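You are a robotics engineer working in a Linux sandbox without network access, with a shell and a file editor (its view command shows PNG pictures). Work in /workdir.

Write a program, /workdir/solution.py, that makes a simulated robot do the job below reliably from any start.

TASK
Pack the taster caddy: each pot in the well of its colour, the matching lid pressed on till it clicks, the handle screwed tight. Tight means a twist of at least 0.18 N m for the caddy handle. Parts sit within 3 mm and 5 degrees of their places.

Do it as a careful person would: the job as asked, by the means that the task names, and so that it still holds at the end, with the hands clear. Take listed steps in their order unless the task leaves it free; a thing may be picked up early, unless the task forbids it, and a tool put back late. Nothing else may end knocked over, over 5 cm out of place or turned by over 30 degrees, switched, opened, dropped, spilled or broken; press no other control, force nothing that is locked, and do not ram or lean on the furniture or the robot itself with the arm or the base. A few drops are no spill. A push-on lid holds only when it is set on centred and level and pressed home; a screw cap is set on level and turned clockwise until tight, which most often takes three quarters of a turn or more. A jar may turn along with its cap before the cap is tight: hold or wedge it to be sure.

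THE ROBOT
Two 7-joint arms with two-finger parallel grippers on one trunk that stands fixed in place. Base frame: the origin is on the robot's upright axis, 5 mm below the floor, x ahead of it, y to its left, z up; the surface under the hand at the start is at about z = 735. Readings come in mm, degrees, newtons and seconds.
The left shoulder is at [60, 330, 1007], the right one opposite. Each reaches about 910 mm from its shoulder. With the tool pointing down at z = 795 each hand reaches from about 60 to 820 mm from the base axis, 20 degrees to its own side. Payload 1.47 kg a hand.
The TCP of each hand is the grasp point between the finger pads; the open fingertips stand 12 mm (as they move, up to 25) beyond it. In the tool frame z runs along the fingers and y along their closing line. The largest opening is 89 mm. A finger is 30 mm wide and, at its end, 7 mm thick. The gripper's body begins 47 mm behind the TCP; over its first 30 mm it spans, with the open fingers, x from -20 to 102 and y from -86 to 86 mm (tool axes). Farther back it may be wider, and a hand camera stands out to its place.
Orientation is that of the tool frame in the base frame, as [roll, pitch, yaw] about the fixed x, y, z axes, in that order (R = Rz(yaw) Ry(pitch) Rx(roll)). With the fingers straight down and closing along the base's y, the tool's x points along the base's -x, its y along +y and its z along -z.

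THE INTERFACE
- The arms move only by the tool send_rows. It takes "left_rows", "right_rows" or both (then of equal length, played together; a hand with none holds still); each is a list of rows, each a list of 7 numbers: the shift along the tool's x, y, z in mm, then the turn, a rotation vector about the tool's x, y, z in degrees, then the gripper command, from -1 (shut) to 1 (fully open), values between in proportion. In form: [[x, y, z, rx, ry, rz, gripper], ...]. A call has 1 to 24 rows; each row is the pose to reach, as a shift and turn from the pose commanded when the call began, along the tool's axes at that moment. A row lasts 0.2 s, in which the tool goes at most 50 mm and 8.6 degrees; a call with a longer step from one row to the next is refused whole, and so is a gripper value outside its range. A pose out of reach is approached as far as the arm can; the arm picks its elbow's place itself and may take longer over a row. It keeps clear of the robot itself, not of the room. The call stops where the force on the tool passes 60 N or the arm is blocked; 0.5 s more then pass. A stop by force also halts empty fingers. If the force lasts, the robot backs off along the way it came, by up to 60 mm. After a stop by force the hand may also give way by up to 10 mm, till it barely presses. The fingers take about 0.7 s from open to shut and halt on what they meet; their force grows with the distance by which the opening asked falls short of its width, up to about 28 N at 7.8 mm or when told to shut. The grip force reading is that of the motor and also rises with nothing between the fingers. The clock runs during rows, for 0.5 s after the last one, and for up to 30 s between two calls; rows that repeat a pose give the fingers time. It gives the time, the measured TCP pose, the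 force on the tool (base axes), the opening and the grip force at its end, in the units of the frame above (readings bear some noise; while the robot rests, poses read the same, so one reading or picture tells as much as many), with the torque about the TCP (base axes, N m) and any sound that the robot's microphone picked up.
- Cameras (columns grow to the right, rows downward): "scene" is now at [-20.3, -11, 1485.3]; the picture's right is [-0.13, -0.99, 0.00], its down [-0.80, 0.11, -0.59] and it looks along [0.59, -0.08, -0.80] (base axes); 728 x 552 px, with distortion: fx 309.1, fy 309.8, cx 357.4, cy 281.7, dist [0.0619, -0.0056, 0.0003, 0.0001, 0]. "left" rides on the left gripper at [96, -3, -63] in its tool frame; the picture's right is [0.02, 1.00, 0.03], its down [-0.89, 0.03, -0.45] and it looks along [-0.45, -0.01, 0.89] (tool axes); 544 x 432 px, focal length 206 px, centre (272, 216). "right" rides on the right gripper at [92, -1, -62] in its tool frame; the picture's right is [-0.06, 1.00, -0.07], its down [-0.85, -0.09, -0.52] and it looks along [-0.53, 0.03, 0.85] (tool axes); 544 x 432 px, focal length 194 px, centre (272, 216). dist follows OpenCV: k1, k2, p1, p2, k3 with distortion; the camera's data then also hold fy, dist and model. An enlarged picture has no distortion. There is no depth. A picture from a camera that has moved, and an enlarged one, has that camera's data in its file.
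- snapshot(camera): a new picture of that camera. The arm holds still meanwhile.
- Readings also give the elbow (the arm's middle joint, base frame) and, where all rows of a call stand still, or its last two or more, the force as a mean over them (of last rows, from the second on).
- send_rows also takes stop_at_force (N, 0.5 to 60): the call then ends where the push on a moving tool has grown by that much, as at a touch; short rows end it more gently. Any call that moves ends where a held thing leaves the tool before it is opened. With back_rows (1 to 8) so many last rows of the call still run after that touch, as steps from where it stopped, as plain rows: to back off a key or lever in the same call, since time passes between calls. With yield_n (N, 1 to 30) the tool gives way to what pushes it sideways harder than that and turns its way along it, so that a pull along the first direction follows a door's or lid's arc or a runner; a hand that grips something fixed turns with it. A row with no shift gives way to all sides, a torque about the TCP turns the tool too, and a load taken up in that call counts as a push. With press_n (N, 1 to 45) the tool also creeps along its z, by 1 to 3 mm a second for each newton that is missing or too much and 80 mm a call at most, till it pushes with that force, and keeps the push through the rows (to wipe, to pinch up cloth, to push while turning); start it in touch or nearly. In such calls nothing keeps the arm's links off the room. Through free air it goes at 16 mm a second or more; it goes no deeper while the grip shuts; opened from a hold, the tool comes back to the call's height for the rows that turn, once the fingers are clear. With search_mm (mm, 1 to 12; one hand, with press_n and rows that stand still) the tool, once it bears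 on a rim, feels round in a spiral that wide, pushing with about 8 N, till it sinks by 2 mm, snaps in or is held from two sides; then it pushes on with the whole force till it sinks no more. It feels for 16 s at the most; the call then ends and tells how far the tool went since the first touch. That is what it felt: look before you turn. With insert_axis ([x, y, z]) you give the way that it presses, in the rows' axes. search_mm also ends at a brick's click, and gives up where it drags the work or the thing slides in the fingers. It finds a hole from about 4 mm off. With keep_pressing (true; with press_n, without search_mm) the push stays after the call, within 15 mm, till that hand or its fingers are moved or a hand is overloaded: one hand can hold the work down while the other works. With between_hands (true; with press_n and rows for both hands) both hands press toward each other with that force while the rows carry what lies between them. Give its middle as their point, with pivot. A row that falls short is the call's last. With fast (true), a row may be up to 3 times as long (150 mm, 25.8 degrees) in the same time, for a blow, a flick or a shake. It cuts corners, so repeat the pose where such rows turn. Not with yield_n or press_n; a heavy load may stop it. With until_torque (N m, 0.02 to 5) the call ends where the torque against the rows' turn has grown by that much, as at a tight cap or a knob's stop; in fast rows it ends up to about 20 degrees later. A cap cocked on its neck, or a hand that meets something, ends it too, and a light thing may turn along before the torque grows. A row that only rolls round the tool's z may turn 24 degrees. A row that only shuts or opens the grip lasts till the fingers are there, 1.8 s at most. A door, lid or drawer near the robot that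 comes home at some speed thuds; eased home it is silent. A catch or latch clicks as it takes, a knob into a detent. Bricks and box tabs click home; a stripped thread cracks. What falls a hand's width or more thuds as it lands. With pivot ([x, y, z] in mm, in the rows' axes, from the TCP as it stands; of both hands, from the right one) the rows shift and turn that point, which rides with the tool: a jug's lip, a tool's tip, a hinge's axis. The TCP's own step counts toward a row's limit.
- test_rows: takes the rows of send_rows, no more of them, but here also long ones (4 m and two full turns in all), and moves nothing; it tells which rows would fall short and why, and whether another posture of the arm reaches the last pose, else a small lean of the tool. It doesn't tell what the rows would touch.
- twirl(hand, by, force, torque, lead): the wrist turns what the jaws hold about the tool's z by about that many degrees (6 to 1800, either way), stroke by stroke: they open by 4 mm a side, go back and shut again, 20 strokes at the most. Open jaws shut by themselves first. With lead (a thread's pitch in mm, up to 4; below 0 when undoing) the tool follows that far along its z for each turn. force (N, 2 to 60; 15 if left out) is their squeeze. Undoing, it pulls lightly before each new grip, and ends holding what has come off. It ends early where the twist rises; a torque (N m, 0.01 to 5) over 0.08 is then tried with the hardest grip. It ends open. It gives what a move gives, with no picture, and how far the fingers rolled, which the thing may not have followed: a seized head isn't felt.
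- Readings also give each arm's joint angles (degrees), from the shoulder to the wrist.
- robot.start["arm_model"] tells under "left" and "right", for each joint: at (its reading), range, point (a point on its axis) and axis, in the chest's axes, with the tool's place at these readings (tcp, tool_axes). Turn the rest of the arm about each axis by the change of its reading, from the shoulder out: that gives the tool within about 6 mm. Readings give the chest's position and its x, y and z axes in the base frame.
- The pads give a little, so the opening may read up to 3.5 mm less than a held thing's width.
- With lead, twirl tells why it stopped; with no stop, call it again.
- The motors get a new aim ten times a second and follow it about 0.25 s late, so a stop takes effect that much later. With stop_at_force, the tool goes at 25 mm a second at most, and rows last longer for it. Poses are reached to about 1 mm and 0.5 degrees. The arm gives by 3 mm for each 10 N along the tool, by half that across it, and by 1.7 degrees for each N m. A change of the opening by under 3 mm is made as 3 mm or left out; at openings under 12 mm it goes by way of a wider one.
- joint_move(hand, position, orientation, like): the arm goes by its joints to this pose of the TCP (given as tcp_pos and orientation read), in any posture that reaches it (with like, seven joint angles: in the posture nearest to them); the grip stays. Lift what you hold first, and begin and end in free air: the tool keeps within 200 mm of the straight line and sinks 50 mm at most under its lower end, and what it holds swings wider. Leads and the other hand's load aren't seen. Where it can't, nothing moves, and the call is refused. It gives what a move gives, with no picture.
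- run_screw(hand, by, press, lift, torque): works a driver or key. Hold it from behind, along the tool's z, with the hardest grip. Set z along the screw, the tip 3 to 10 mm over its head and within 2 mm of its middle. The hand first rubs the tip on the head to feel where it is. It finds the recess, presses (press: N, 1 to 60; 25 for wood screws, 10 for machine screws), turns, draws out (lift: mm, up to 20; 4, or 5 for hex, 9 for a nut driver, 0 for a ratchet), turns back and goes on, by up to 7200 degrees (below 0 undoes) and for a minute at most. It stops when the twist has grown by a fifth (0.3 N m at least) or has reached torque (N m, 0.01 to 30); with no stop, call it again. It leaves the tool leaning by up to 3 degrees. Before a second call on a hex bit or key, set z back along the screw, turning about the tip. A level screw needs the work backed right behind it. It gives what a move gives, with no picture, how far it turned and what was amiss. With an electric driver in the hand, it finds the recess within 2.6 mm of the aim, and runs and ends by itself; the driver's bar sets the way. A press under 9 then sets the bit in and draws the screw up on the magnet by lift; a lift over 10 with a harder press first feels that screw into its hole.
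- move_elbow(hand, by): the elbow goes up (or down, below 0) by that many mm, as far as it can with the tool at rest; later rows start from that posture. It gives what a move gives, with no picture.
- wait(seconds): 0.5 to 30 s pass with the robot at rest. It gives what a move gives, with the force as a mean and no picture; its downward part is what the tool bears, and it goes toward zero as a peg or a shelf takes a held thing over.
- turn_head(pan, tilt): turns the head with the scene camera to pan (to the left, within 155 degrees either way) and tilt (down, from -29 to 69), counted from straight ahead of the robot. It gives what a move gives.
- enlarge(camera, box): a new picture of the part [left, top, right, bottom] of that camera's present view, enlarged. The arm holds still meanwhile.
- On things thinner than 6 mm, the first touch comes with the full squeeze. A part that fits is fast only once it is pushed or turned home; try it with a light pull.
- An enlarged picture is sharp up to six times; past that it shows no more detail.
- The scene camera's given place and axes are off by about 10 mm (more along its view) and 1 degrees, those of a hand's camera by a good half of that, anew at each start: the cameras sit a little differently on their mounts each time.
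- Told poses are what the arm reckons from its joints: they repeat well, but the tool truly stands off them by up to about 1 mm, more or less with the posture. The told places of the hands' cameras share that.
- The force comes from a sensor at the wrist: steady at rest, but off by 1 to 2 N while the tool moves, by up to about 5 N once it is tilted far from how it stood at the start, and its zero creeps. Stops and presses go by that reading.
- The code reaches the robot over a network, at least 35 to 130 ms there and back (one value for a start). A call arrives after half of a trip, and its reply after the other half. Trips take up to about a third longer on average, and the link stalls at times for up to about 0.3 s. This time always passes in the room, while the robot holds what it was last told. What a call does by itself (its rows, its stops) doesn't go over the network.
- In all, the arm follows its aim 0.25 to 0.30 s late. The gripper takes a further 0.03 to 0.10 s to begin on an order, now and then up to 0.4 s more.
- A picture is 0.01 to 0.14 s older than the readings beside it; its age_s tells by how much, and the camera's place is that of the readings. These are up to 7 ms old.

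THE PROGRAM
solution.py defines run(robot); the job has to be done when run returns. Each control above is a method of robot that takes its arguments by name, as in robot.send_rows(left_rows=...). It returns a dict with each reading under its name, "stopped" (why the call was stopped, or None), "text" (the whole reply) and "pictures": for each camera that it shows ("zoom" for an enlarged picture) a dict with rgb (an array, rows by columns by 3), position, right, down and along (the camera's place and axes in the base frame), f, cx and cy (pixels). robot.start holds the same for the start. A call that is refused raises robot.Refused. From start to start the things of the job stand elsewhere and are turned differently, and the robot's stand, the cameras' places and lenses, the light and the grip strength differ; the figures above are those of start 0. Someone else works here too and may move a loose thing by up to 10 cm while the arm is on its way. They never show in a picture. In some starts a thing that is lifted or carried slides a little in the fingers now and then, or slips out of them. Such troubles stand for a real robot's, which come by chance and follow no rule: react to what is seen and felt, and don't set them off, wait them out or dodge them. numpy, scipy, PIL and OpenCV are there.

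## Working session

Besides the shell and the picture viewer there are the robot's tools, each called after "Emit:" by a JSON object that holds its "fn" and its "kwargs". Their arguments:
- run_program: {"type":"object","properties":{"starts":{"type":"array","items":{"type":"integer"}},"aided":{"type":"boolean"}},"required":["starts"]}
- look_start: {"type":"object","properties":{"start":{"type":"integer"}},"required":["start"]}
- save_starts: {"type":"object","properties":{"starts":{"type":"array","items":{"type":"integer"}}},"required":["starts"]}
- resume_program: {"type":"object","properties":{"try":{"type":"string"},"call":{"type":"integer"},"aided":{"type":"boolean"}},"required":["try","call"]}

Start 0 reads:
t: 0.0
left_tcp_pos: [457.8, 69.3, 984.5]
left_orientation: [179.9, 0.1, 180.0]
left_wrist_force: [0.0, 0.0, 0.0]
left_ft_torque: [0.0, 0.0, 0.0]
left_width: 88.8
left_grasp_force: 0.0
left_joint angles: [25.0, 0.5, 8.3, 113.4, -0.2, 66.1, -146.6]
left_elbow: [105.9, 300.0, 1299.0]
right_tcp_pos: [388.9, -250.6, 1077.2]
right_orientation: [180.0, 0.0, -179.9]
right_wrist_force: [0.0, 0.0, 0.0]
right_ft_torque: [0.0, 0.0, 0.0]
right_width: 88.8
right_grasp_force: 0.1
right_joint angles: [63.5, -36.1, -35.7, 123.8, -20.2, 87.0, -145.6]
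right_elbow: [26.1, -467.0, 1269.1]
chest position: [-0.1, -0.1, 1007.0]
chest axes: [[1.0, 0.0005, 0.0], [-0.0005, 1.0, 0.0], [0.0, 0.0, 1.0]]
head pan, tilt: [-7.7, 53.6]
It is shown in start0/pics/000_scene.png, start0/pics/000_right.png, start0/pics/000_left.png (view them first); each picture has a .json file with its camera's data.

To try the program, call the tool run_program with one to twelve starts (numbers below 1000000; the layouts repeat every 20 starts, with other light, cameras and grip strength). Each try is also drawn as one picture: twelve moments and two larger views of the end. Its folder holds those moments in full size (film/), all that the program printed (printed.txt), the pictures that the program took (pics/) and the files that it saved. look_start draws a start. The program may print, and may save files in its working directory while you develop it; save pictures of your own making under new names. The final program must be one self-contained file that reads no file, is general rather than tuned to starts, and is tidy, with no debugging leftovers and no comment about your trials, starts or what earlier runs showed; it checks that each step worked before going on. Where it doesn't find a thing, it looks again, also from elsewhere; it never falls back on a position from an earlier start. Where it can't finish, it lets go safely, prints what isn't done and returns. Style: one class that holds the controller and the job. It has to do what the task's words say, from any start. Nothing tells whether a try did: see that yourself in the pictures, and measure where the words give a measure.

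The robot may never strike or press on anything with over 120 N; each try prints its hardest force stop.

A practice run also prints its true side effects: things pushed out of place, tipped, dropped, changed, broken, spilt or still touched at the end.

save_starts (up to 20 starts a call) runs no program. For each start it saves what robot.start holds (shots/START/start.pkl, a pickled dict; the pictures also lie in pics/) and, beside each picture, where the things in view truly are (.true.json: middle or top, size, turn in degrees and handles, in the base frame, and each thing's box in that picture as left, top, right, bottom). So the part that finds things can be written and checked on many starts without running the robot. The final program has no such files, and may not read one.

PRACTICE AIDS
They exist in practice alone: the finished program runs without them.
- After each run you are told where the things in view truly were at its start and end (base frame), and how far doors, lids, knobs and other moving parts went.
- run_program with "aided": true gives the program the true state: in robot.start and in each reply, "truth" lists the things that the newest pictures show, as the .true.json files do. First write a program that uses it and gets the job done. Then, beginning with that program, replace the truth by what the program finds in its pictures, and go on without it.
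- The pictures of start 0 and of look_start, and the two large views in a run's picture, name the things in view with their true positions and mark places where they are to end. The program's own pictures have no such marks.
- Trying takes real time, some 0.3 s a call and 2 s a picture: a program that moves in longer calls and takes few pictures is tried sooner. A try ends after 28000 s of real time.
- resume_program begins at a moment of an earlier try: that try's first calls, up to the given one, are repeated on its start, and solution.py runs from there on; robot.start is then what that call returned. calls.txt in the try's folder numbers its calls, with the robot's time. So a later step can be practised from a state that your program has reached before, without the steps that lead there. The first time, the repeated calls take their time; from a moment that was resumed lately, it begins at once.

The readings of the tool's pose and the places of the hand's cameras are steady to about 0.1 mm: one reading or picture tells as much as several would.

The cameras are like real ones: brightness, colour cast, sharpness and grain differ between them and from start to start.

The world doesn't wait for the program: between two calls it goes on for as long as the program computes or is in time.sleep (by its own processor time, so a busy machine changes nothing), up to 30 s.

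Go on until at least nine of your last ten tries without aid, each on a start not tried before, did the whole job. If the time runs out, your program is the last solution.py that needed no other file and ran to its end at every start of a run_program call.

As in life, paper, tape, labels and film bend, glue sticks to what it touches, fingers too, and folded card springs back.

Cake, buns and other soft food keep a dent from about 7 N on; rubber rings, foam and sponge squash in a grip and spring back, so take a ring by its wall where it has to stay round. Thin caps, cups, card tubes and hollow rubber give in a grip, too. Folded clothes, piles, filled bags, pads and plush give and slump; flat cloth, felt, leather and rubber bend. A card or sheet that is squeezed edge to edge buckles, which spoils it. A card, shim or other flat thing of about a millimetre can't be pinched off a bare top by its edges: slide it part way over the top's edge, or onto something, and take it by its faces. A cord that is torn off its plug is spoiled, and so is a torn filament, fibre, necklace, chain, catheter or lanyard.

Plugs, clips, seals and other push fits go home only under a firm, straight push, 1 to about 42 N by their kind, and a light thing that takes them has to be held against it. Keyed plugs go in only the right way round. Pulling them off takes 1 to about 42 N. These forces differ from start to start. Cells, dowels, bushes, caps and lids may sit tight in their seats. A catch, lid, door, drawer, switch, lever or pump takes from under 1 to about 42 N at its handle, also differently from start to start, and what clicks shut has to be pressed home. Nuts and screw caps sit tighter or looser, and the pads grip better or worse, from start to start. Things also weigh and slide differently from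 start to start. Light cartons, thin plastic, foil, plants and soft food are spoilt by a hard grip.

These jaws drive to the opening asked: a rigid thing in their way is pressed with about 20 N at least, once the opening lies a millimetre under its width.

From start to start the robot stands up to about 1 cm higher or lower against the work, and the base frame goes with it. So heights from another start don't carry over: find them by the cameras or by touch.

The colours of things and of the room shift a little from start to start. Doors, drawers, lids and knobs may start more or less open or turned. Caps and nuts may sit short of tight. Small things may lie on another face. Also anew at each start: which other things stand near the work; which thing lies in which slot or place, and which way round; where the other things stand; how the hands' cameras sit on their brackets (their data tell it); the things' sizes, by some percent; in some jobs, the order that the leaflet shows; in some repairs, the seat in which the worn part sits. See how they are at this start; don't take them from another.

```bash
cd /workdir; ls -laR . | head -50; cat start0/pics/*.json; nproc; free -g; python3 -c "import cv2, scipy, numpy; print(cv2.__version__, scipy.__version__, numpy.__version__)"; pip list 2>/dev/null
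```

```text
.:
total 16
drwxr-xr-x  4 agent agent 4096 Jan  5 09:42 .
drwxr-xr-x 22 root  root  4096 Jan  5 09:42 ..
drwxr-xr-x  2 agent agent 4096 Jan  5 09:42 pics
drwxr-xr-x  3 agent agent 4096 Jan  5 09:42 start0

./pics:
total 8
drwxr-xr-x 2 agent agent 4096 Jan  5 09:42 .
drwxr-xr-x 4 agent agent 4096 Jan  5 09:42 ..

./start0:
total 12
drwxr-xr-x 3 agent agent 4096 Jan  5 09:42 .
drwxr-xr-x 4 agent agent 4096 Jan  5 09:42 ..
drwxr-xr-x 2 agent agent 4096 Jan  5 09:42 pics

./start0/pics:
total 1176
drwxr-xr-x 2 agent agent   4096 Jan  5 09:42 .
drwxr-xr-x 3 agent agent   4096 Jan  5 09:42 ..
-rw-r--r-- 1 agent agent    196 Jan  1  1970 000_left.json
-rw-r--r-- 1 agent agent 300330 Jan  1  1970 000_left.png
-rw-r--r-- 1 agent agent    196 Jan  1  1970 000_right.json
-rw-r--r-- 1 agent agent 303896 Jan  1  1970 000_right.png
-rw-r--r-- 1 agent agent    275 Jan  1  1970 000_scene.json
-rw-r--r-- 1 agent agent 573129 Jan  1  1970 000_scene.png
{"position": [362.1, 65.7, 1047.8], "right": [-0.023, 0.9994, -0.0263], "down": [0.8916, 0.0323, 0.4516], "along": [0.4523, -0.0131, -0.8918], "f": 206.0, "cx": 272.0, "cy": 216.0, "age_s": 0.035}{"position": [296.5, -251.5, 1138.1], "right": [0.061, 0.9955, 0.0728], "down": [0.8465, -0.0903, 0.5247], "along": [0.5289, 0.0295, -0.8482], "f": 194.0, "cx": 272.0, "cy": 216.0, "age_s": 0.018}{"position": [-20.3, -11.0, 1485.3], "right": [-0.1333, -0.9911, 0.0], "down": [-0.7975, 0.1072, -0.5937], "along": [0.5884, -0.0791, -0.8047], "f": 309.1, "cx": 357.4, "cy": 281.7, "fy": 309.8, "dist": [0.0619, -0.0056, 0.0003, 0.0001, 0], "model": "radial", "age_s": 0.018}2
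               total        used        free      shared  buff/cache   available
Mem:               3           0           3           0           0           3
Swap:              0           0           0
4.12.0 1.16.1 2.3.5
```

View /workdir/start0/pics/000_scene.png

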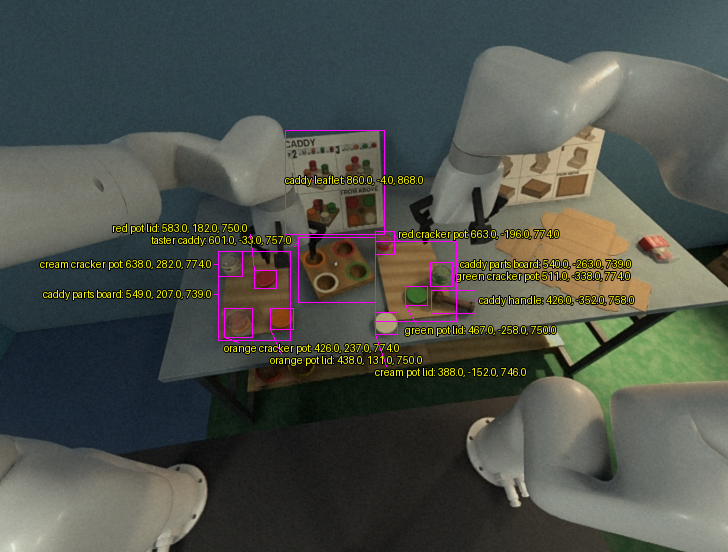

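View /workdir/start0/pics/000_right.png

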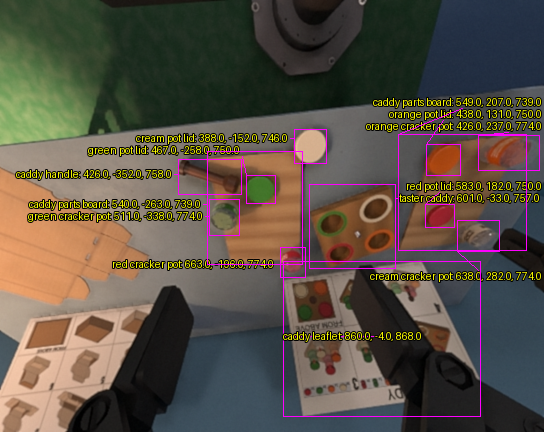

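View /workdir/start0/pics/000_left.png

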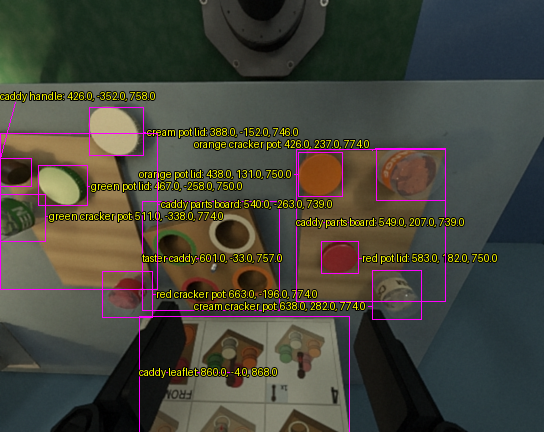

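Emit:
{"fn": "save_starts", "kwargs": {"starts": [0,1,2,3,4,5,6,7,8,9,10,11,12,13,14,15,16,17,18,19]}}

```text
shots/0: start.pkl, pics/000_scene.true.json, pics/000_right.true.json, pics/000_left.true.json
shots/1: start.pkl, pics/000_scene.true.json, pics/000_right.true.json, pics/000_left.true.json
shots/2: start.pkl, pics/000_scene.true.json, pics/000_right.true.json, pics/000_left.true.json
shots/3: start.pkl, pics/000_scene.true.json, pics/000_right.true.json, pics/000_left.true.json
shots/4: start.pkl, pics/000_scene.true.json, pics/000_right.true.json, pics/000_left.true.json
shots/5: start.pkl, pics/000_scene.true.json, pics/000_right.true.json, pics/000_left.true.json
shots/6: start.pkl, pics/000_scene.true.json, pics/000_right.true.json, pics/000_left.true.json
shots/7: start.pkl, pics/000_scene.true.json, pics/000_right.true.json, pics/000_left.true.json
shots/8: start.pkl, pics/000_scene.true.json, pics/000_right.true.json, pics/000_left.true.json
shots/9: start.pkl, pics/000_scene.true.json, pics/000_right.true.json, pics/000_left.true.json
shots/10: start.pkl, pics/000_scene.true.json, pics/000_right.true.json, pics/000_left.true.json
shots/11: start.pkl, pics/000_scene.true.json, pics/000_right.true.json, pics/000_left.true.json
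shots/12: start.pkl, pics/000_scene.true.json, pics/000_right.true.json, pics/000_left.true.json
shots/13: start.pkl, pics/000_scene.true.json, pics/000_right.true.json, pics/000_left.true.json
shots/14: start.pkl, pics/000_scene.true.json, pics/000_right.true.json, pics/000_left.true.json
shots/15: start.pkl, pics/000_scene.true.json, pics/000_right.true.json, pics/000_left.true.json
shots/16: start.pkl, pics/000_scene.true.json, pics/000_right.true.json, pics/000_left.true.json
shots/17: start.pkl, pics/000_scene.true.json, pics/000_right.true.json, pics/000_left.true.json
shots/18: start.pkl, pics/000_scene.true.json, pics/000_right.true.json, pics/000_left.true.json
shots/19: start.pkl, pics/000_scene.true.json, pics/000_right.true.json, pics/000_left.true.json
```

```bash
cd /workdir; ls shots/0 shots/0/pics; cat shots/0/pics/000_scene.true.json; python3 -c "
import pickle
s=pickle.load(open('shots/0/start.pkl','rb'))
for k,v in s.items():
    if k=='pictures':
        for c,p in v.items(): print(c,{a:(b if a!='rgb' else b.shape) for a,b in p.items()})
    else: print(repr(k),':',v)
"
```

```text
shots/0:
pics
start.pkl

shots/0/pics:
000_left.json
000_left.png
000_left.true.json
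000_right.json
000_right.png
000_right.true.json
000_scene.json
000_scene.png
000_scene.true.json
{"time_s": 0.0, "things": [{"name": "taster caddy", "centre": [601.0, -33.0, 757.0], "size": [182.0, 182.0, 43.0], "yaw": -163.0, "tilt": 0, "foot_top_z": [735.0, 778.0], "box": [298, 237, 375, 302]}, {"name": "red cracker pot", "centre": [663.0, -196.0, 774.0], "size": [54.0, 54.0, 60.0], "yaw": -109.0, "tilt": 0, "foot_top_z": [744.0, 804.0], "box": [375, 231, 394, 254]}, {"name": "green cracker pot", "centre": [511.0, -338.0, 774.0], "size": [54.0, 54.0, 60.0], "yaw": -122.0, "tilt": 0, "foot_top_z": [744.0, 804.0], "box": [430, 262, 452, 286]}, {"name": "orange cracker pot", "centre": [426.0, 237.0, 774.0], "size": [54.0, 54.0, 60.0], "yaw": 36.0, "tilt": 0, "foot_top_z": [744.0, 804.0], "box": [224, 308, 252, 337]}, {"name": "cream cracker pot", "centre": [638.0, 282.0, 774.0], "size": [54.0, 54.0, 60.0], "yaw": 121.0, "tilt": 0, "foot_top_z": [744.0, 804.0], "box": [218, 251, 242, 276]}, {"name": "red pot lid", "centre": [583.0, 182.0, 750.0], "size": [61.0, 61.0, 13.0], "yaw": 75.0, "tilt": 0, "foot_top_z": [744.0, 756.0], "box": [254, 270, 276, 288]}, {"name": "green pot lid", "centre": [467.0, -258.0, 750.0], "size": [61.0, 61.0, 13.0], "yaw": 62.0, "tilt": 0, "foot_top_z": [744.0, 756.0], "box": [405, 286, 427, 305]}, {"name": "orange pot lid", "centre": [438.0, 131.0, 750.0], "size": [61.0, 61.0, 13.0], "yaw": 111.0, "tilt": 0, "foot_top_z": [744.0, 756.0], "box": [270, 308, 293, 329]}, {"name": "cream pot lid", "centre": [388.0, -152.0, 746.0], "size": [61.0, 61.0, 13.0], "yaw": -114.0, "tilt": 8, "foot_top_z": [733.0, 759.0], "box": [375, 312, 397, 334]}, {"name": "caddy handle", "centre": [426.0, -352.0, 758.0], "size": [36.0, 36.0, 114.0], "yaw": -116.0, "tilt":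 83, "foot_top_z": [733.0, 782.0], "box": [431, 290, 475, 313]}, {"name": "caddy parts board", "centre": [549.0, 207.0, 739.0], "size": [188.0, 290.0, 8.0], "yaw": -89.0, "tilt": 0, "foot_top_z": [735.0, 744.0], "box": [218, 251, 290, 340]}, {"name": "caddy parts board", "centre": [540.0, -263.0, 739.0], "size": [188.0, 290.0, 8.0], "yaw": -90.0, "tilt": 0, "foot_top_z": [735.0, 744.0], "box": [375, 241, 456, 321]}, {"name": "caddy leaflet", "centre": [860.0, -4.0, 868.0], "size": [420.0, 193.0, 265.0], "yaw": -87.0, "tilt": 0, "foot_top_z": [735.0, 1001.0], "box": [285, 130, 384, 234]}]}'stopped' : None
'text' : t: 0.0
left_tcp_pos: [457.8, 69.3, 984.5]
left_orientation: [179.9, 0.1, 180.0]
left_wrist_force: [0.0, 0.0, 0.0]
left_ft_torque: [0.0, 0.0, 0.0]
left_width: 88.8
left_grasp_force: 0.0
left_joint angles: [25.0, 0.5, 8.3, 113.4, -0.2, 66.1, -146.6]
left_elbow: [105.9, 300.0, 1299.0]
right_tcp_pos: [388.9, -250.6, 1077.2]
right_orientation: [180.0, 0.0, -179.9]
right_wrist_force: [0.0, 0.0, 0.0]
right_ft_torque: [0.0, 0.0, 0.0]
right_width: 88.8
right_grasp_force: 0.1
right_joint angles: [63.5, -36.1, -35.7, 123.8, -20.2, 87.0, -145.6]
right_elbow: [26.1, -467.0, 1269.1]
chest position: [-0.1, -0.1, 1007.0]
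chest axes: [[1.0, 0.0005, 0.0], [-0.0005, 1.0, 0.0], [0.0, 0.0, 1.0]]
head pan, tilt: [-7.7, 53.6]
't' : 0.0
'left_tcp_pos' : [457.8, 69.3, 984.5]
'left_orientation' : [179.9, 0.1, 180.0]
'left_wrist_force' : [0.0, 0.0, 0.0]
'left_ft_torque' : [0.0, 0.0, 0.0]
'left_width' : 88.8
'left_grasp_force' : 0.0
'left_joint angles' : [25.0, 0.5, 8.3, 113.4, -0.2, 66.1, -146.6]
'left_elbow' : [105.9, 300.0, 1299.0]
'right_tcp_pos' : [388.9, -250.6, 1077.2]
'right_orientation' : [180.0, 0.0, -179.9]
'right_wrist_force' : [0.0, 0.0, 0.0]
'right_ft_torque' : [0.0, 0.0, 0.0]
'right_width' : 88.8
'right_grasp_force' : 0.1
'right_joint angles' : [63.5, -36.1, -35.7, 123.8, -20.2, 87.0, -145.6]
'right_elbow' : [26.1, -467.0, 1269.1]
'chest position' : [-0.1, -0.1, 1007.0]
'chest axes' : [[1.0, 0.0005, 0.0], [-0.0005, 1.0, 0.0], [0.0, 0.0, 1.0]]
'head pan, tilt' : [-7.7, 53.6]
scene {'position': array([ -20.3,  -11. , 1485.3]), 'right': array([-0.1333, -0.9911,  0.    ]), 'down': array([-0.7975,  0.1072, -0.5937]), 'along': array([ 0.5884, -0.0791, -0.8047]), 'f': 309.1, 'cx': 357.4, 'cy': 281.7, 'fy': 309.8, 'dist': array([ 0.0619, -0.0056,  0.0003,  0.0001,  0.    ]), 'model': 'radial', 'age_s': 0.018, 'rgb': (552, 728, 3)}
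right {'position': array([ 296.5, -251.5, 1138.1]), 'right': array([0.061 , 0.9955, 0.0728]), 'down': array([ 0.8465, -0.0903,  0.5247]), 'along': array([ 0.5289,  0.0295, -0.8482]), 'f': 194.0, 'cx': 272.0, 'cy': 216.0, 'age_s': 0.018, 'rgb': (432, 544, 3)}
left {'position': array([ 362.1,   65.7, 1047.8]), 'right': array([-0.023 ,  0.9994, -0.0263]), 'down': array([0.8916, 0.0323, 0.4516]), 'along': array([ 0.4523, -0.0131, -0.8918]), 'f': 206.0, 'cx': 272.0, 'cy': 216.0, 'age_s': 0.035, 'rgb': (432, 544, 3)}
'arm_model' : {'left': {'at': [25.02, 0.54, 8.3, 113.39, -0.18, 66.06, -146.62], 'range': [[-175.0, 175.0], [-116.0, 118.0], [-175.0, 175.0], [-3.0, 181.0], [-175.0, 175.0], [-95.0, 178.0], [-175.0, 175.0]], 'point': [[60.0, 330.0, 0.0], [60.0, 330.0, 0.0], [62.5, 328.8, 293.0], [106.4, 300.0, 292.5], [394.2, 110.7, 224.4], [394.2, 110.7, 224.4], [457.8, 69.0, 127.4]], 'axis': [[0.0, 0.0, -1.0], [0.4229, 0.9062, 0.0], [-0.0086, 0.004, -1.0], [0.5493, 0.8357, -0.0014], [-0.7635, 0.5025, 0.4056], [0.5504, 0.8349, 0.0016], [-0.0011, -0.0012, 1.0]], 'slides': [False, False, False, False, False, False, False], 'tcp': [457.9, 69.2, -22.4], 'tool_axes': [[-1.0, 0.0002, -0.0011], [0.0002, 1.0, 0.0012], [0.0011, 0.0012, -1.0]]}, 'right': {'at': [63.51, -36.13, -35.74, 123.77, -20.17, 87.04, -145.61], 'range': [[-175.0, 175.0], [-116.0, 118.0], [-175.0, 175.0], [-3.0, 181.0], [-175.0, 175.0], [-95.0, 178.0], [-175.0, 175.0]], 'point': [[60.0, -330.0, 0.0], [60.0, -330.0, 0.0], [-17.0, -484.6, 236.7], [25.7, -467.5, 261.8], [326.1, -294.0, 316.9], [326.1, -294.0, 316.9], [388.8, -251.1, 219.9]], 'axis': [[0.0, 0.0, 1.0], [-0.895, 0.446, 0.0], [-0.263, -0.5277, 0.8077], [-0.5161, 0.7843, 0.3443], [0.8238, 0.5646, -0.0512], [-0.5653, 0.8249, 0.0], [0.0003, 0.0003, -1.0]], 'slides':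 [False, False, False, False, False, False, False], 'tcp': [388.8, -251.0, 70.2], 'tool_axes': [[-1.0, -0.0006, -0.0003], [-0.0006, 1.0, 0.0003], [0.0003, 0.0003, -1.0]]}}
```

```bash
cd /workdir; python3 -c "
import pickle,json
for i in range(20):
    s=pickle.load(open(f'shots/{i}/start.pkl','rb'))
    th={}
    for c in ['scene','left','right']:
        for t in json.load(open(f'shots/{i}/pics/000_{c}.true.json'))['things']:
            th[(t['name'],tuple(t['centre']))]=t
    print('==',i,s['left_tcp_pos'],s['left_orientation'],s['right_tcp_pos'],s['right_orientation'],s['head pan, tilt'], s['chest position'])
    for t in th.values(): print('  ',t['name'][:20].ljust(20),[int(x) for x in t['centre']],[int(x) for x in t['size']],int(t['yaw']),t['tilt'],[int(x) for x in t['foot_top_z']], {k:v for k,v in t.items() if k not in ('name','centre','size','yaw','tilt','foot_top_z','box')} or '')
" > all.txt; head -120 all.txt
```

```text
== 0 [457.8, 69.3, 984.5] [179.9, 0.1, 180.0] [388.9, -250.6, 1077.2] [180.0, 0.0, -179.9] [-7.7, 53.6] [-0.1, -0.1, 1007.0]
   taster caddy         [601, -33, 757] [182, 182, 43] -163 0 [735, 778] 
   red cracker pot      [663, -196, 774] [54, 54, 60] -109 0 [744, 804] 
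   green cracker pot    [511, -338, 774] [54, 54, 60] -122 0 [744, 804] 
   orange cracker pot   [426, 237, 774] [54, 54, 60] 36 0 [744, 804] 
   cream cracker pot    [638, 282, 774] [54, 54, 60] 121 0 [744, 804] 
   red pot lid          [583, 182, 750] [61, 61, 13] 75 0 [744, 756] 
   green pot lid        [467, -258, 750] [61, 61, 13] 62 0 [744, 756] 
   orange pot lid       [438, 131, 750] [61, 61, 13] 111 0 [744, 756] 
   cream pot lid        [388, -152, 746] [61, 61, 13] -114 8 [733, 759] 
   caddy handle         [426, -352, 758] [36, 36, 114] -116 83 [733, 782] 
   caddy parts board    [549, 207, 739] [188, 290, 8] -89 0 [735, 744] 
   caddy parts board    [540, -263, 739] [188, 290, 8] -90 0 [735, 744] 
   caddy leaflet        [860, -4, 868] [420, 193, 265] -87 0 [735, 1001] 
== 1 [373.7, 272.6, 1080.4] [180.0, 0.0, 180.0] [460.2, -49.3, 1010.8] [-180.0, 0.0, -180.0] [8.5, 49.6] [-0.2, -0.0, 1007.2]
   taster caddy         [629, 45, 760] [173, 173, 41] -78 0 [739, 780] 
   red cracker pot      [541, 281, 776] [51, 51, 57] -60 0 [748, 805] 
   green cracker pot    [665, 253, 776] [51, 51, 57] 13 0 [748, 805] 
   orange cracker pot   [618, -144, 776] [51, 51, 57] -67 0 [748, 805] 
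   cream cracker pot    [539, -214, 776] [51, 51, 57] -16 0 [748, 805] 
   red pot lid          [745, -222, 754] [58, 58, 12] 58 0 [748, 760] 
   green pot lid        [685, 431, 752] [58, 58, 12] 49 13 [739, 765] 
   orange pot lid       [524, 172, 754] [58, 58, 12] -153 0 [748, 760] 
   cream pot lid        [731, 274, 754] [58, 58, 12] -79 0 [748, 760] 
   caddy handle         [769, -116, 761] [35, 35, 108] 44 83 [737, 785] 
   caddy parts board    [645, -202, 744] [215, 303, 8] 86 0 [739, 748] 
   caddy parts board    [574, 298, 744] [215, 303, 8] 110 0 [739, 748] 
== 2 [449.9, 470.8, 1028.4] [-180.0, 0.0, -180.0] [545.7, -28.6, 992.3] [180.0, 0.0, -180.0] [3.6, 56.6] [-0.0, -0.1, 1007.0]
   taster caddy         [580, 130, 747] [162, 162, 38] 8 0 [728, 767] 
   red cracker pot      [543, -143, 763] [48, 48, 53] 29 0 [737, 790] 
   green cracker pot    [611, 417, 755] [48, 48, 53] 80 0 [728, 782] 
   orange cracker pot   [368, -96, 758] [48, 48, 53] -82 9 [727, 789] 
   cream cracker pot    [550, 297, 763] [48, 48, 53] -16 0 [737, 790] 
   red pot lid          [341, 225, 740] [54, 54, 11] 78 13 [728, 753] 
   green pot lid        [352, 346, 742] [54, 54, 11] -120 0 [737, 748] 
   orange pot lid       [569, -63, 742] [54, 54, 11] 25 0 [737, 748] 
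   cream pot lid        [412, -180, 742] [54, 54, 11] 125 0 [737, 748] 
   caddy handle         [453, -113, 752] [32, 32, 101] -140 89 [735, 769] 
   caddy parts board    [528, -153, 732] [196, 280, 8] -100 0 [728, 737] 
   caddy parts board    [451, 336, 732] [196, 280, 8] -86 0 [728, 737] 
   caddy leaflet        [848, 58, 861] [420, 193, 265] -92 0 [728, 994] 
== 3 [457.7, 275.0, 984.1] [-179.8, 0.1, -179.9] [450.6, -105.1, 1020.2] [-180.0, 0.0, -180.0] [3.2, 52.8] [-0.0, -0.1, 1006.8]
   taster caddy         [607, 26, 746] [174, 174, 41] -99 0 [726, 767] 
   red cracker pot      [435, -292, 762] [51, 51, 57] 78 0 [733, 791] 
   green cracker pot    [750, 260, 762] [51, 51, 57] 142 0 [733, 791] 
   orange cracker pot   [642, -234, 762] [51, 51, 57] -151 0 [733, 791] 
   cream cracker pot    [560, 227, 762] [51, 51, 57] 128 0 [733, 791] 
   red pot lid          [456, 137, 736] [58, 58, 12] 158 9 [725, 747] 
   green pot lid        [549, -291, 739] [58, 58, 12] 26 0 [733, 745] 
   orange pot lid       [456, -156, 739] [58, 58, 12] 116 0 [733, 745] 
   cream pot lid        [585, 292, 739] [58, 58, 12] -155 0 [733, 745] 
   caddy handle         [547, -230, 750] [35, 35, 108] -156 89 [731, 768] 
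   caddy parts board    [609, 237, 729] [208, 295, 8] -100 0 [726, 733] 
   caddy parts board    [547, -206, 729] [208, 295, 8] -96 0 [726, 733] 
== 4 [371.2, 126.1, 1071.1] [179.9, -0.1, 179.9] [425.8, -322.4, 1002.6] [-180.0, 0.0, -180.0] [-8.6, 50.0] [0.0, 0.1, 1006.9]
   taster caddy         [618, -115, 748] [165, 165, 39] -95 0 [729, 768] 
   red cracker pot      [704, 46, 764] [49, 49, 54] 15 0 [736, 791] 
   green cracker pot    [516, -297, 764] [49, 49, 54] -142 0 [736, 791] 
   orange cracker pot   [560, -388, 764] [49, 49, 54] 128 0 [736, 791] 
   cream cracker pot    [770, 39, 764] [49, 49, 54] 151 0 [736, 791] 
   red pot lid          [695, 133, 742] [55, 55, 12] 94 0 [736, 748] 
   green pot lid        [566, 141, 742] [55, 55, 12] -55 0 [736, 748] 
   orange pot lid       [607, -305, 742] [55, 55, 12] -83 0 [736, 748] 
   cream pot lid        [455, -235, 742] [55, 55, 12] -95 0 [736, 748] 
   caddy handle         [653, -264, 752] [33, 33, 103] -56 89 [734, 770] 
   caddy parts board    [582, -318, 733] [203, 280, 7] -95 0 [729, 736] 
   caddy parts board    [631, 108, 733] [203, 280, 7] -89 0 [729, 736] Traceback (most recent call last):
  File "<string>", line 10, in <module>
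    for t in th.values(): print('  ',t['name'][:20].ljust(20),[int(x) for x in t['centre']],[int(x) for x in t['size']],int(t['yaw']),t['tilt'],[int(x) for x in t['foot_top_z']], {k:v for k,v in t.items() if k not in ('name','centre','size','yaw','tilt','foot_top_z','box')} or '')
                                                                                                             ~^^^^^^^^
KeyError: 'size'
```

```bash
cd /workdir; mkdir -p tmp; python3 -c "
import cv2,numpy as np
for k in range(2):
    ims=[cv2.imread(f'shots/{i}/pics/000_scene.png')[100:400,130:630] for i in range(k*10,k*10+10)]
    for j,im in enumerate(ims): cv2.putText(im,str(k*10+j),(5,20),0,0.7,(0,255,255),2)
    ims+= [ims[0]*0]*2
    cv2.imwrite(f'tmp/m{k}.png',np.vstack([np.hstack(ims[r*3:r*3+3]) for r in range(4)]))
"
```

```text
(no output)
```

View /workdir/tmp/m0.png

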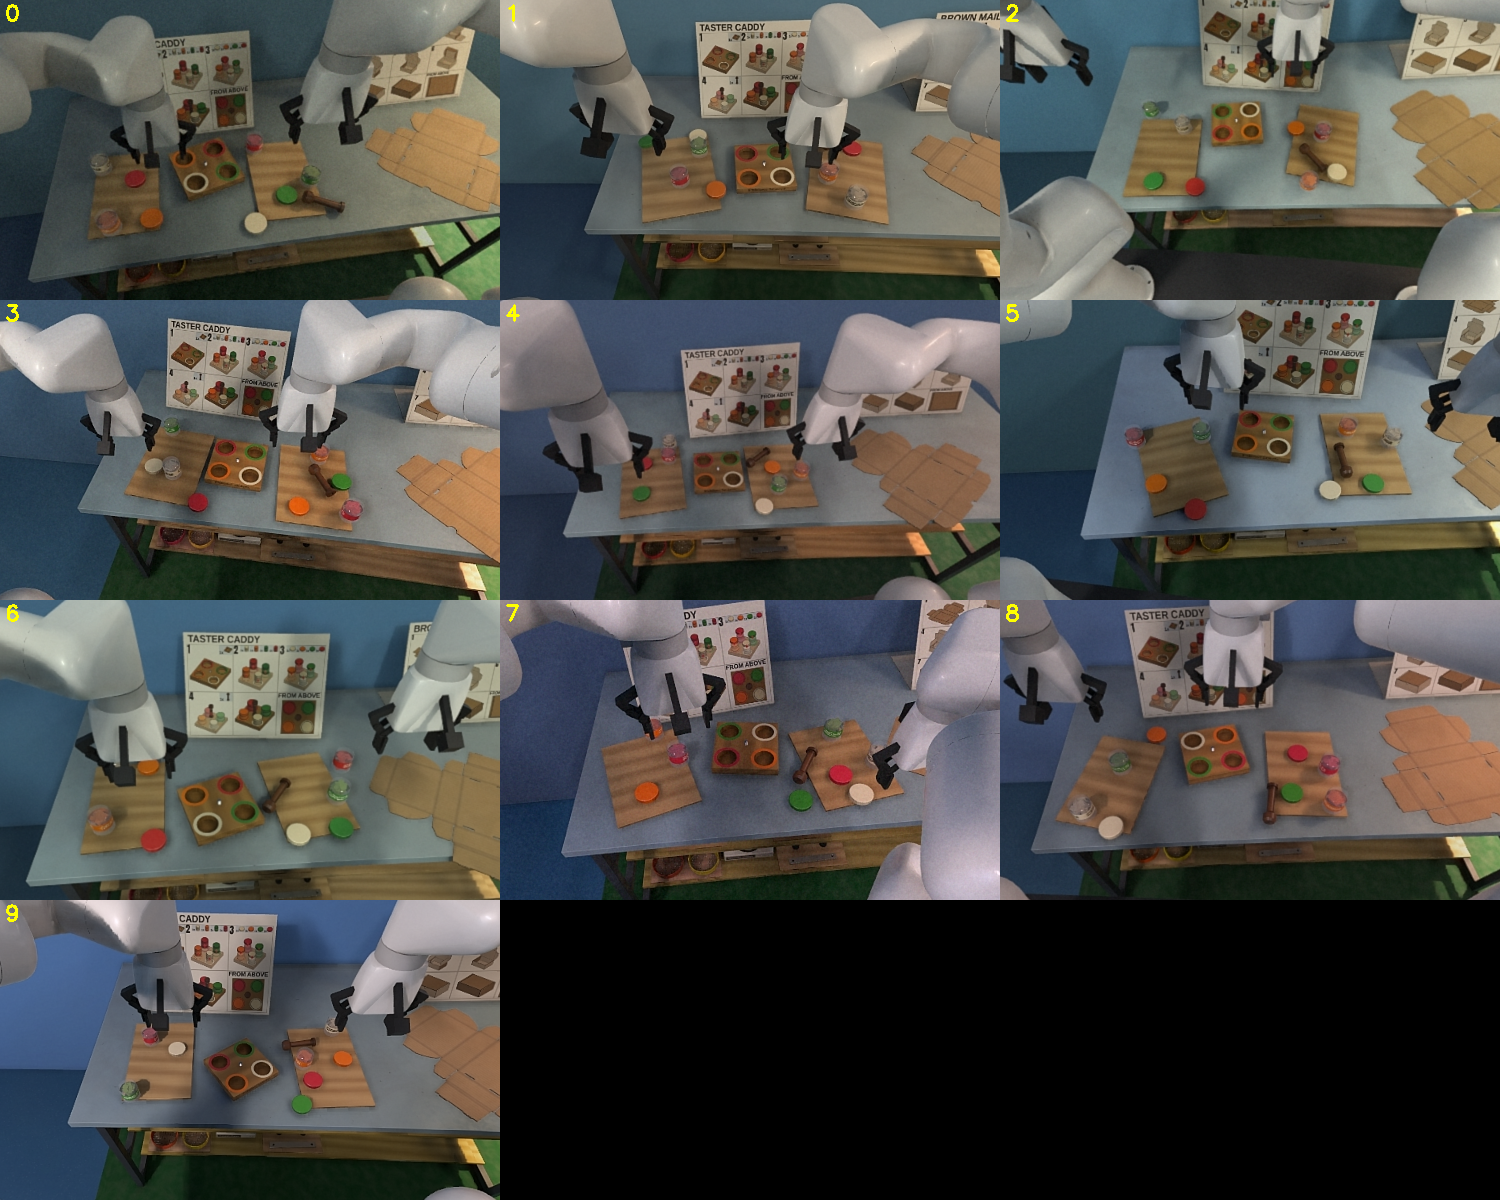

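```bash
cd /workdir; python3 -c "
import pickle,json
for i in range(4,20):
    s=pickle.load(open(f'shots/{i}/start.pkl','rb'))
    th={}
    for c in ['scene','left','right']:
        for t in json.load(open(f'shots/{i}/pics/000_{c}.true.json'))['things']:
            th[(t['name'],tuple(t.get('centre',t.get('top',[]))))]=t
    print('==',i,s['left_tcp_pos'],s['right_tcp_pos'])
    out=[]
    for t in th.values():
        if 'size' not in t: print('   ??',t); continue
        n=t['name'].replace('cracker ','').replace('pot lid','lid').replace('caddy parts ','').replace('caddy ','').replace('taster ','')
        x=n+' '+','.join(str(int(x)) for x in t['centre'])
        if n in('caddy','handle'): x+=' yaw%d sz%d'%(t['yaw'],t['size'][0] if n=='caddy' else t['size'][2])
        if t['tilt']: x+=' T%d'%t['tilt']
        out.append(x)
    print('  ',' | '.join(out))
"
```

```text
== 4 [371.2, 126.1, 1071.1] [425.8, -322.4, 1002.6]
   ?? {'name': 'brown mailer left inner wall', 'centre': [376.0, -652.0, 730.0], 'handles': [[366.0, -637.0, 730.0]], 'moves': 'turns', 'axis': [0.85, 0.52, 0.0], 'pivot': [389.0, -674.0, 730.0], 'now': 0.0, 'shut_open': [90.0, 0.0], 'box': [27, 116, 115, 191]}
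   ?? {'name': 'brown mailer left lid wing', 'centre': [567.0, -626.0, 730.0], 'handles': [[570.0, -605.0, 730.0]], 'moves': 'turns', 'axis': [0.85, 0.52, 0.0], 'pivot': [574.0, -645.0, 730.0], 'now': 0.0, 'shut_open': [90.0, 0.0], 'box': [109, 229, 161, 262]}
   ?? {'name': 'brown mailer left back ear', 'centre': [482.0, -660.0, 730.0], 'handles': [[467.0, -643.0, 730.0]], 'moves': 'turns', 'axis': [0.85, 0.52, 0.0], 'pivot': [498.0, -682.0, 730.0], 'now': 0.0, 'shut_open': [90.0, 0.0], 'box': [86, 196, 118, 228]}
   ?? {'name': 'brown mailer left wall top', 'centre': [391.0, -677.0, 730.0], 'moves': 'turns', 'axis': [0.85, 0.52, 0.0], 'pivot': [393.0, -680.0, 730.0], 'now': 0.0, 'shut_open': [90.0, 0.0], 'box': [26, 137, 100, 193]}
   caddy 618,-115,748 yaw-95 sz165 | red pot 704,46,764 | green pot 516,-297,764 | orange pot 560,-388,764 | cream pot 770,39,764 | red lid 695,133,742 | green lid 566,141,742 | orange lid 607,-305,742 | cream lid 455,-235,742 | handle 653,-264,752 yaw-56 sz103 T89 | board 582,-318,733 | board 631,108,733
== 5 [446.4, 123.1, 1029.5] [439.9, -310.6, 1031.7]
   ?? {'name': 'brown mailer left inner wall', 'centre': [527.0, -510.0, 728.0], 'handles': [[515.0, -496.0, 728.0]], 'moves': 'turns', 'axis': [0.77, 0.64, 0.0], 'pivot': [544.0, -530.0, 728.0], 'now': 0.0, 'shut_open': [90.0, 0.0], 'box': [163, 183, 214, 232]}
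   ?? {'name': 'brown mailer left wall top', 'centre': [546.0, -532.0, 728.0], 'moves': 'turns', 'axis': [0.77, 0.64, 0.0], 'pivot': [548.0, -535.0, 728.0], 'now': 0.0, 'shut_open': [90.0, 0.0], 'box': [162, 195, 200, 233]}
   ?? {'name': 'brown mailer left back ear', 'centre': [633.0, -502.0, 728.0], 'handles': [[616.0, -487.0, 728.0]], 'moves': 'turns', 'axis': [0.77, 0.64, 0.0], 'pivot': [652.0, -521.0, 728.0], 'now': 0.0, 'shut_open': [90.0, 0.0], 'box': [186, 235, 209, 257]}
   ?? {'name': 'brown mailer left outer wall', 'centre': [565.0, -555.0, 728.0], 'moves': 'turns', 'axis': [0.77, 0.64, 0.0], 'pivot': [582.0, -576.0, 728.0], 'now': 0.0, 'shut_open': [90.0, 0.0], 'box': [147, 194, 200, 243]}
   caddy 615,39,745 yaw-90 sz157 | red pot 541,378,760 | green pot 586,208,760 | orange pot 660,-187,760 | cream pot 639,-304,760 | red lid 363,176,737 T10 | green lid 496,-250,740 | orange lid 418,288,740 | cream lid 462,-144,737 T10 | handle 552,-175,749 yaw11 sz98 T89 | board 498,252,731 | board 605,-231,731
== 6 [449.8, 110.7, 1031.1] [467.4, -369.5, 1039.2]
   ?? {'name': 'brown mailer left lid wing', 'centre': [537.0, -513.0, 729.0], 'handles': [[531.0, -492.0, 729.0]], 'moves': 'turns', 'axis': [0.55, 0.83, 0.0], 'pivot': [551.0, -527.0, 729.0], 'now': 0.0, 'shut_open': [90.0, 0.0], 'box': [193, 175, 240, 207]}
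   ?? {'name': 'brown mailer left back ear', 'centre': [475.0, -579.0, 729.0], 'handles': [[454.0, -570.0, 729.0]], 'moves': 'turns', 'axis': [0.55, 0.83, 0.0], 'pivot': [498.0, -592.0, 729.0], 'now': 0.0, 'shut_open': [90.0, 0.0], 'box': [171, 139, 198, 175]}
   ?? {'name': 'brown mailer tuck flap', 'centre': [670.0, -505.0, 729.0], 'handles': [[679.0, -492.0, 729.0]], 'moves': 'turns', 'axis': [0.83, -0.55, 0.0], 'pivot': [658.0, -524.0, 729.0], 'now': -0.0, 'shut_open': [90.0, 0.0], 'box': [208, 210, 250, 258]}
   ?? {'name': 'brown mailer lid', 'centre': [625.0, -573.0, 729.0], 'moves': 'turns', 'axis': [0.83, -0.55, 0.0], 'pivot': [592.0, -623.0, 729.0], 'now': -0.0, 'shut_open': [90.0, 0.0], 'box': [165, 179, 238, 253]}
   caddy 586,-28,749 yaw-163 sz176 | red pot 710,-392,757 | green pot 590,-342,765 | orange pot 554,257,765 | cream pot 739,235,765 | red lid 499,135,742 T3 | green lid 490,-324,742 | orange lid 751,162,742 | cream lid 482,-215,742 | handle 604,-182,748 yaw143 sz110 T93 | board 620,-263,732 | board 629,210,732
== 7 [461.9, -26.4, 1065.0] [299.5, -398.1, 987.4]
   ?? {'name': 'brown mailer left lid wing', 'centre': [463.0, -640.0, 724.0], 'handles': [[460.0, -619.0, 724.0]], 'moves': 'turns', 'axis': [0.67, 0.74, 0.0], 'pivot': [475.0, -656.0, 724.0], 'now': 0.0, 'shut_open': [90.0, 0.0], 'box': [160, 216, 203, 242]}
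   ?? {'name': 'brown mailer left back ear', 'centre': [391.0, -696.0, 724.0], 'handles': [[372.0, -684.0, 724.0]], 'moves': 'turns', 'axis': [0.67, 0.74, 0.0], 'pivot': [413.0, -713.0, 724.0], 'now': 0.0, 'shut_open': [90.0, 0.0], 'box': [140, 188, 164, 215]}
   ?? {'name': 'brown mailer left inner wall', 'centre': [287.0, -718.0, 724.0], 'handles': [[273.0, -706.0, 724.0]], 'moves': 'turns', 'axis': [0.67, 0.74, 0.0], 'pivot': [306.0, -736.0, 724.0], 'now': 0.0, 'shut_open': [90.0, 0.0], 'box': [87, 124, 154, 183]}
   ?? {'name': 'brown mailer left wall top', 'centre': [309.0, -738.0, 724.0], 'moves': 'turns', 'axis': [0.67, 0.74, 0.0], 'pivot': [311.0, -741.0, 724.0], 'now': 0.0, 'shut_open': [90.0, 0.0], 'box': [87, 145, 147, 185]}
   caddy 668,-205,744 yaw-19 sz181 | red pot 678,-14,760 | green pot 644,-459,760 | orange pot 799,39,760 | cream pot 513,-526,760 | red lid 498,-416,737 | green lid 456,-287,729 | orange lid 590,86,737 | cream lid 426,-437,737 | handle 551,-338,744 yaw138 sz113 T93 | board 548,-445,727 | board 662,74,727
== 8 [428.3, 319.0, 1029.3] [462.4, 11.7, 1053.0]
   caddy 578,66,741 yaw107 sz174 | red pot 534,-259,758 | green pot 510,316,758 | orange pot 421,-258,758 | cream pot 363,373,758 | red lid 590,-182,735 | green lid 452,-156,735 | orange lid 645,243,727 | cream lid 327,299,735 | handle 414,-98,742 yaw174 sz108 T94 | board 473,328,725 | board 536,-192,725
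== 9 [451.8, 100.4, 1029.0] [438.5, -292.9, 1025.5]
   caddy 536,-55,750 yaw-57 sz158 | red pot 646,221,766 | green pot 444,250,766 | orange pot 551,-239,766 | cream pot 682,-351,766 | red lid 490,-259,745 | green lid 411,-216,742 T11 | orange lid 565,-359,745 | cream lid 609,138,745 | handle 622,-237,750 yaw170 sz99 T94 | board 552,-312,736 | board 581,184,736
== 10 [465.5, 171.0, 1068.9] [416.9, -201.5, 1068.7]
   ?? {'name': 'brown mailer left inner wall', 'centre': [522.0, -462.0, 724.0], 'handles': [[518.0, -444.0, 724.0]], 'moves': 'turns', 'axis': [0.97, 0.23, 0.0], 'pivot': [528.0, -487.0, 724.0], 'now': 0.0, 'shut_open': [90.0, 0.0], 'box': [147, 170, 189, 216]}
   caddy 496,112,743 yaw-89 sz172 | red pot 594,-221,759 | green pot 412,288,759 | orange pot 582,356,759 | cream pot 660,-195,759 | red lid 350,156,729 | green lid 462,-127,737 | orange lid 383,359,737 | cream lid 469,-198,737 | handle 663,-97,747 yaw-127 sz107 T89 | board 562,-135,727 | board 469,347,727
== 11 [427.1, 177.9, 1013.7] [429.4, -172.3, 1038.8]
   caddy 445,-55,747 yaw-82 sz177 | red pot 644,-296,763 | green pot 568,156,763 | orange pot 516,-316,763 | cream pot 498,269,763 | red lid 351,152,740 | green lid 426,-376,740 | orange lid 479,-215,740 | cream lid 478,113,740 | handle 425,-254,751 yaw91 sz110 T89 | board 459,179,730 | board 506,-270,730 | leaflet 769,-5,858
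== 12 [425.8, 181.9, 1011.6] [520.6, -258.3, 991.8]
   caddy 642,-111,740 yaw-84 sz160 | red pot 684,-368,755 | green pot 729,173,747 | orange pot 451,-317,755 | cream pot 667,11,751 T11 | red lid 602,164,735 | green lid 504,-309,735 | orange lid 454,-419,735 | cream lid 467,17,735 | handle 682,-266,740 yaw-25 sz100 T94 | board 565,-346,725 | board 561,106,725 | leaflet 889,-229,854
== 13 [440.9, 140.3, 1062.7] [422.7, -188.6, 1023.7]
   caddy 407,28,740 yaw-96 sz168 | red pot 501,309,755 | green pot 338,-216,755 | orange pot 527,-307,755 | cream pot 576,123,748 | red lid 376,279,734 | green lid 594,244,734 | orange lid 531,-175,734 | cream lid 302,-336,734 | handle 421,-281,744 yaw103 sz105 T89 | board 415,-246,724 | board 465,252,724 | leaflet 787,105,853
== 14 [448.5, 113.7, 974.7] [426.7, -180.0, 1053.5]
   caddy 698,-51,743 yaw67 sz184 | red pot 555,-338,759 | green pot 710,281,759 | orange pot 723,132,759 | cream pot 517,-147,759 | red lid 529,161,735 | green lid 598,138,735 | orange lid 709,-310,735 | cream lid 632,-372,735 | handle 577,-211,746 yaw-152 sz115 T89 | board 644,210,725 | board 582,-271,725
== 15 [443.5, 220.2, 1042.2] [445.1, -126.0, 1049.1]
   caddy 606,-30,741 yaw13 sz160 | red pot 549,-283,756 | green pot 737,183,749 | orange pot 578,-388,756 | cream pot 456,84,754 T16 | red lid 448,-177,736 | green lid 493,273,736 | orange lid 630,304,736 | cream lid 620,-331,736 | handle 454,-333,745 yaw129 sz100 T89 | board 560,213,726 | board 513,-269,726
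== 16 [461.3, -36.5, 992.5] [413.4, -477.7, 1041.9]
   caddy 596,-257,760 yaw-107 sz182 | red pot 656,-116,776 | green pot 750,23,776 | orange pot 343,-481,776 | cream pot 542,-550,776 | red lid 489,75,752 | green lid 460,-546,752 | orange lid 759,-65,749 T7 | cream lid 435,-363,752 | handle 628,-428,760 yaw112 sz114 T93 | board 598,-8,742 | board 500,-470,742
== 17 [483.7, 419.3, 984.4] [526.0, -63.2, 1043.0]
   caddy 557,189,757 yaw-70 sz174 | red pot 710,-100,773 | green pot 579,471,773 | orange pot 590,-59,773 | cream pot 343,248,765 | red lid 354,444,750 | green lid 425,-142,748 T12 | orange lid 440,429,750 | cream lid 505,18,750 | handle 605,89,753 yaw83 sz109 T89 | board 478,400,740 | board 570,-67,740 | leaflet 829,245,869
== 18 [404.2, 224.8, 1070.5] [432.4, -164.7, 1029.4]
   ?? {'name': 'brown mailer left lid wing', 'centre': [470.0, -342.0, 725.0], 'handles': [[475.0, -321.0, 725.0]], 'moves': 'turns', 'axis': [0.89, 0.45, 0.0], 'pivot': [476.0, -361.0, 725.0], 'now': 0.0, 'shut_open': [90.0, 0.0], 'box': [169, 148, 217, 200]}
   ?? {'name': 'brown mailer left back ear', 'centre': [383.0, -369.0, 725.0], 'handles': [[369.0, -351.0, 725.0]], 'moves': 'turns', 'axis': [0.89, 0.45, 0.0], 'pivot': [397.0, -392.0, 725.0], 'now': 0.0, 'shut_open': [90.0, 0.0], 'box': [152, 102, 190, 144]}
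   ?? {'name': 'brown mailer left inner wall', 'centre': [277.0, -353.0, 725.0], 'handles': [[269.0, -337.0, 725.0]], 'moves': 'turns', 'axis': [0.89, 0.45, 0.0], 'pivot': [289.0, -376.0, 725.0], 'now': 0.0, 'shut_open': [90.0, 0.0], 'box': [124, 0, 204, 94]}
   ?? {'name': 'brown mailer left wall top', 'centre': [291.0, -379.0, 725.0], 'moves': 'turns', 'axis': [0.89, 0.45, 0.0], 'pivot': [292.0, -382.0, 725.0], 'now': 0.0, 'shut_open': [90.0, 0.0], 'box': [121, 1, 179, 96]}
   ?? {'name': 'brown mailer left outer wall', 'centre': [304.0, -406.0, 725.0], 'moves': 'turns', 'axis': [0.89, 0.45, 0.0], 'pivot': [316.0, -430.0, 725.0], 'now': 0.0, 'shut_open': [90.0, 0.0], 'box': [93, 0, 178, 114]}
   caddy 503,118,742 yaw-103 sz158 | red pot 527,-153,757 | green pot 728,221,749 | orange pot 696,374,757 | cream pot 564,-23,757 | red lid 486,306,737 | green lid 418,-10,737 | orange lid 548,386,737 | cream lid 331,-143,729 | handle 657,-29,742 yaw30 sz99 T94 | board 515,-96,727
== 19 [428.2, 175.5, 1020.8] [442.9, -132.9, 1043.9]
   caddy 695,27,748 yaw-83 sz170 | red pot 491,-149,759 T10 | green pot 787,333,756 | orange pot 804,-192,760 T11 | cream pot 762,186,759 T10 | red lid 480,196,741 | green lid 578,-140,741 | orange lid 660,313,741 | cream lid 538,-293,741 | handle 730,-255,751 yaw-130 sz106 T89 | board 601,253,731 | board 652,-225,731
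```

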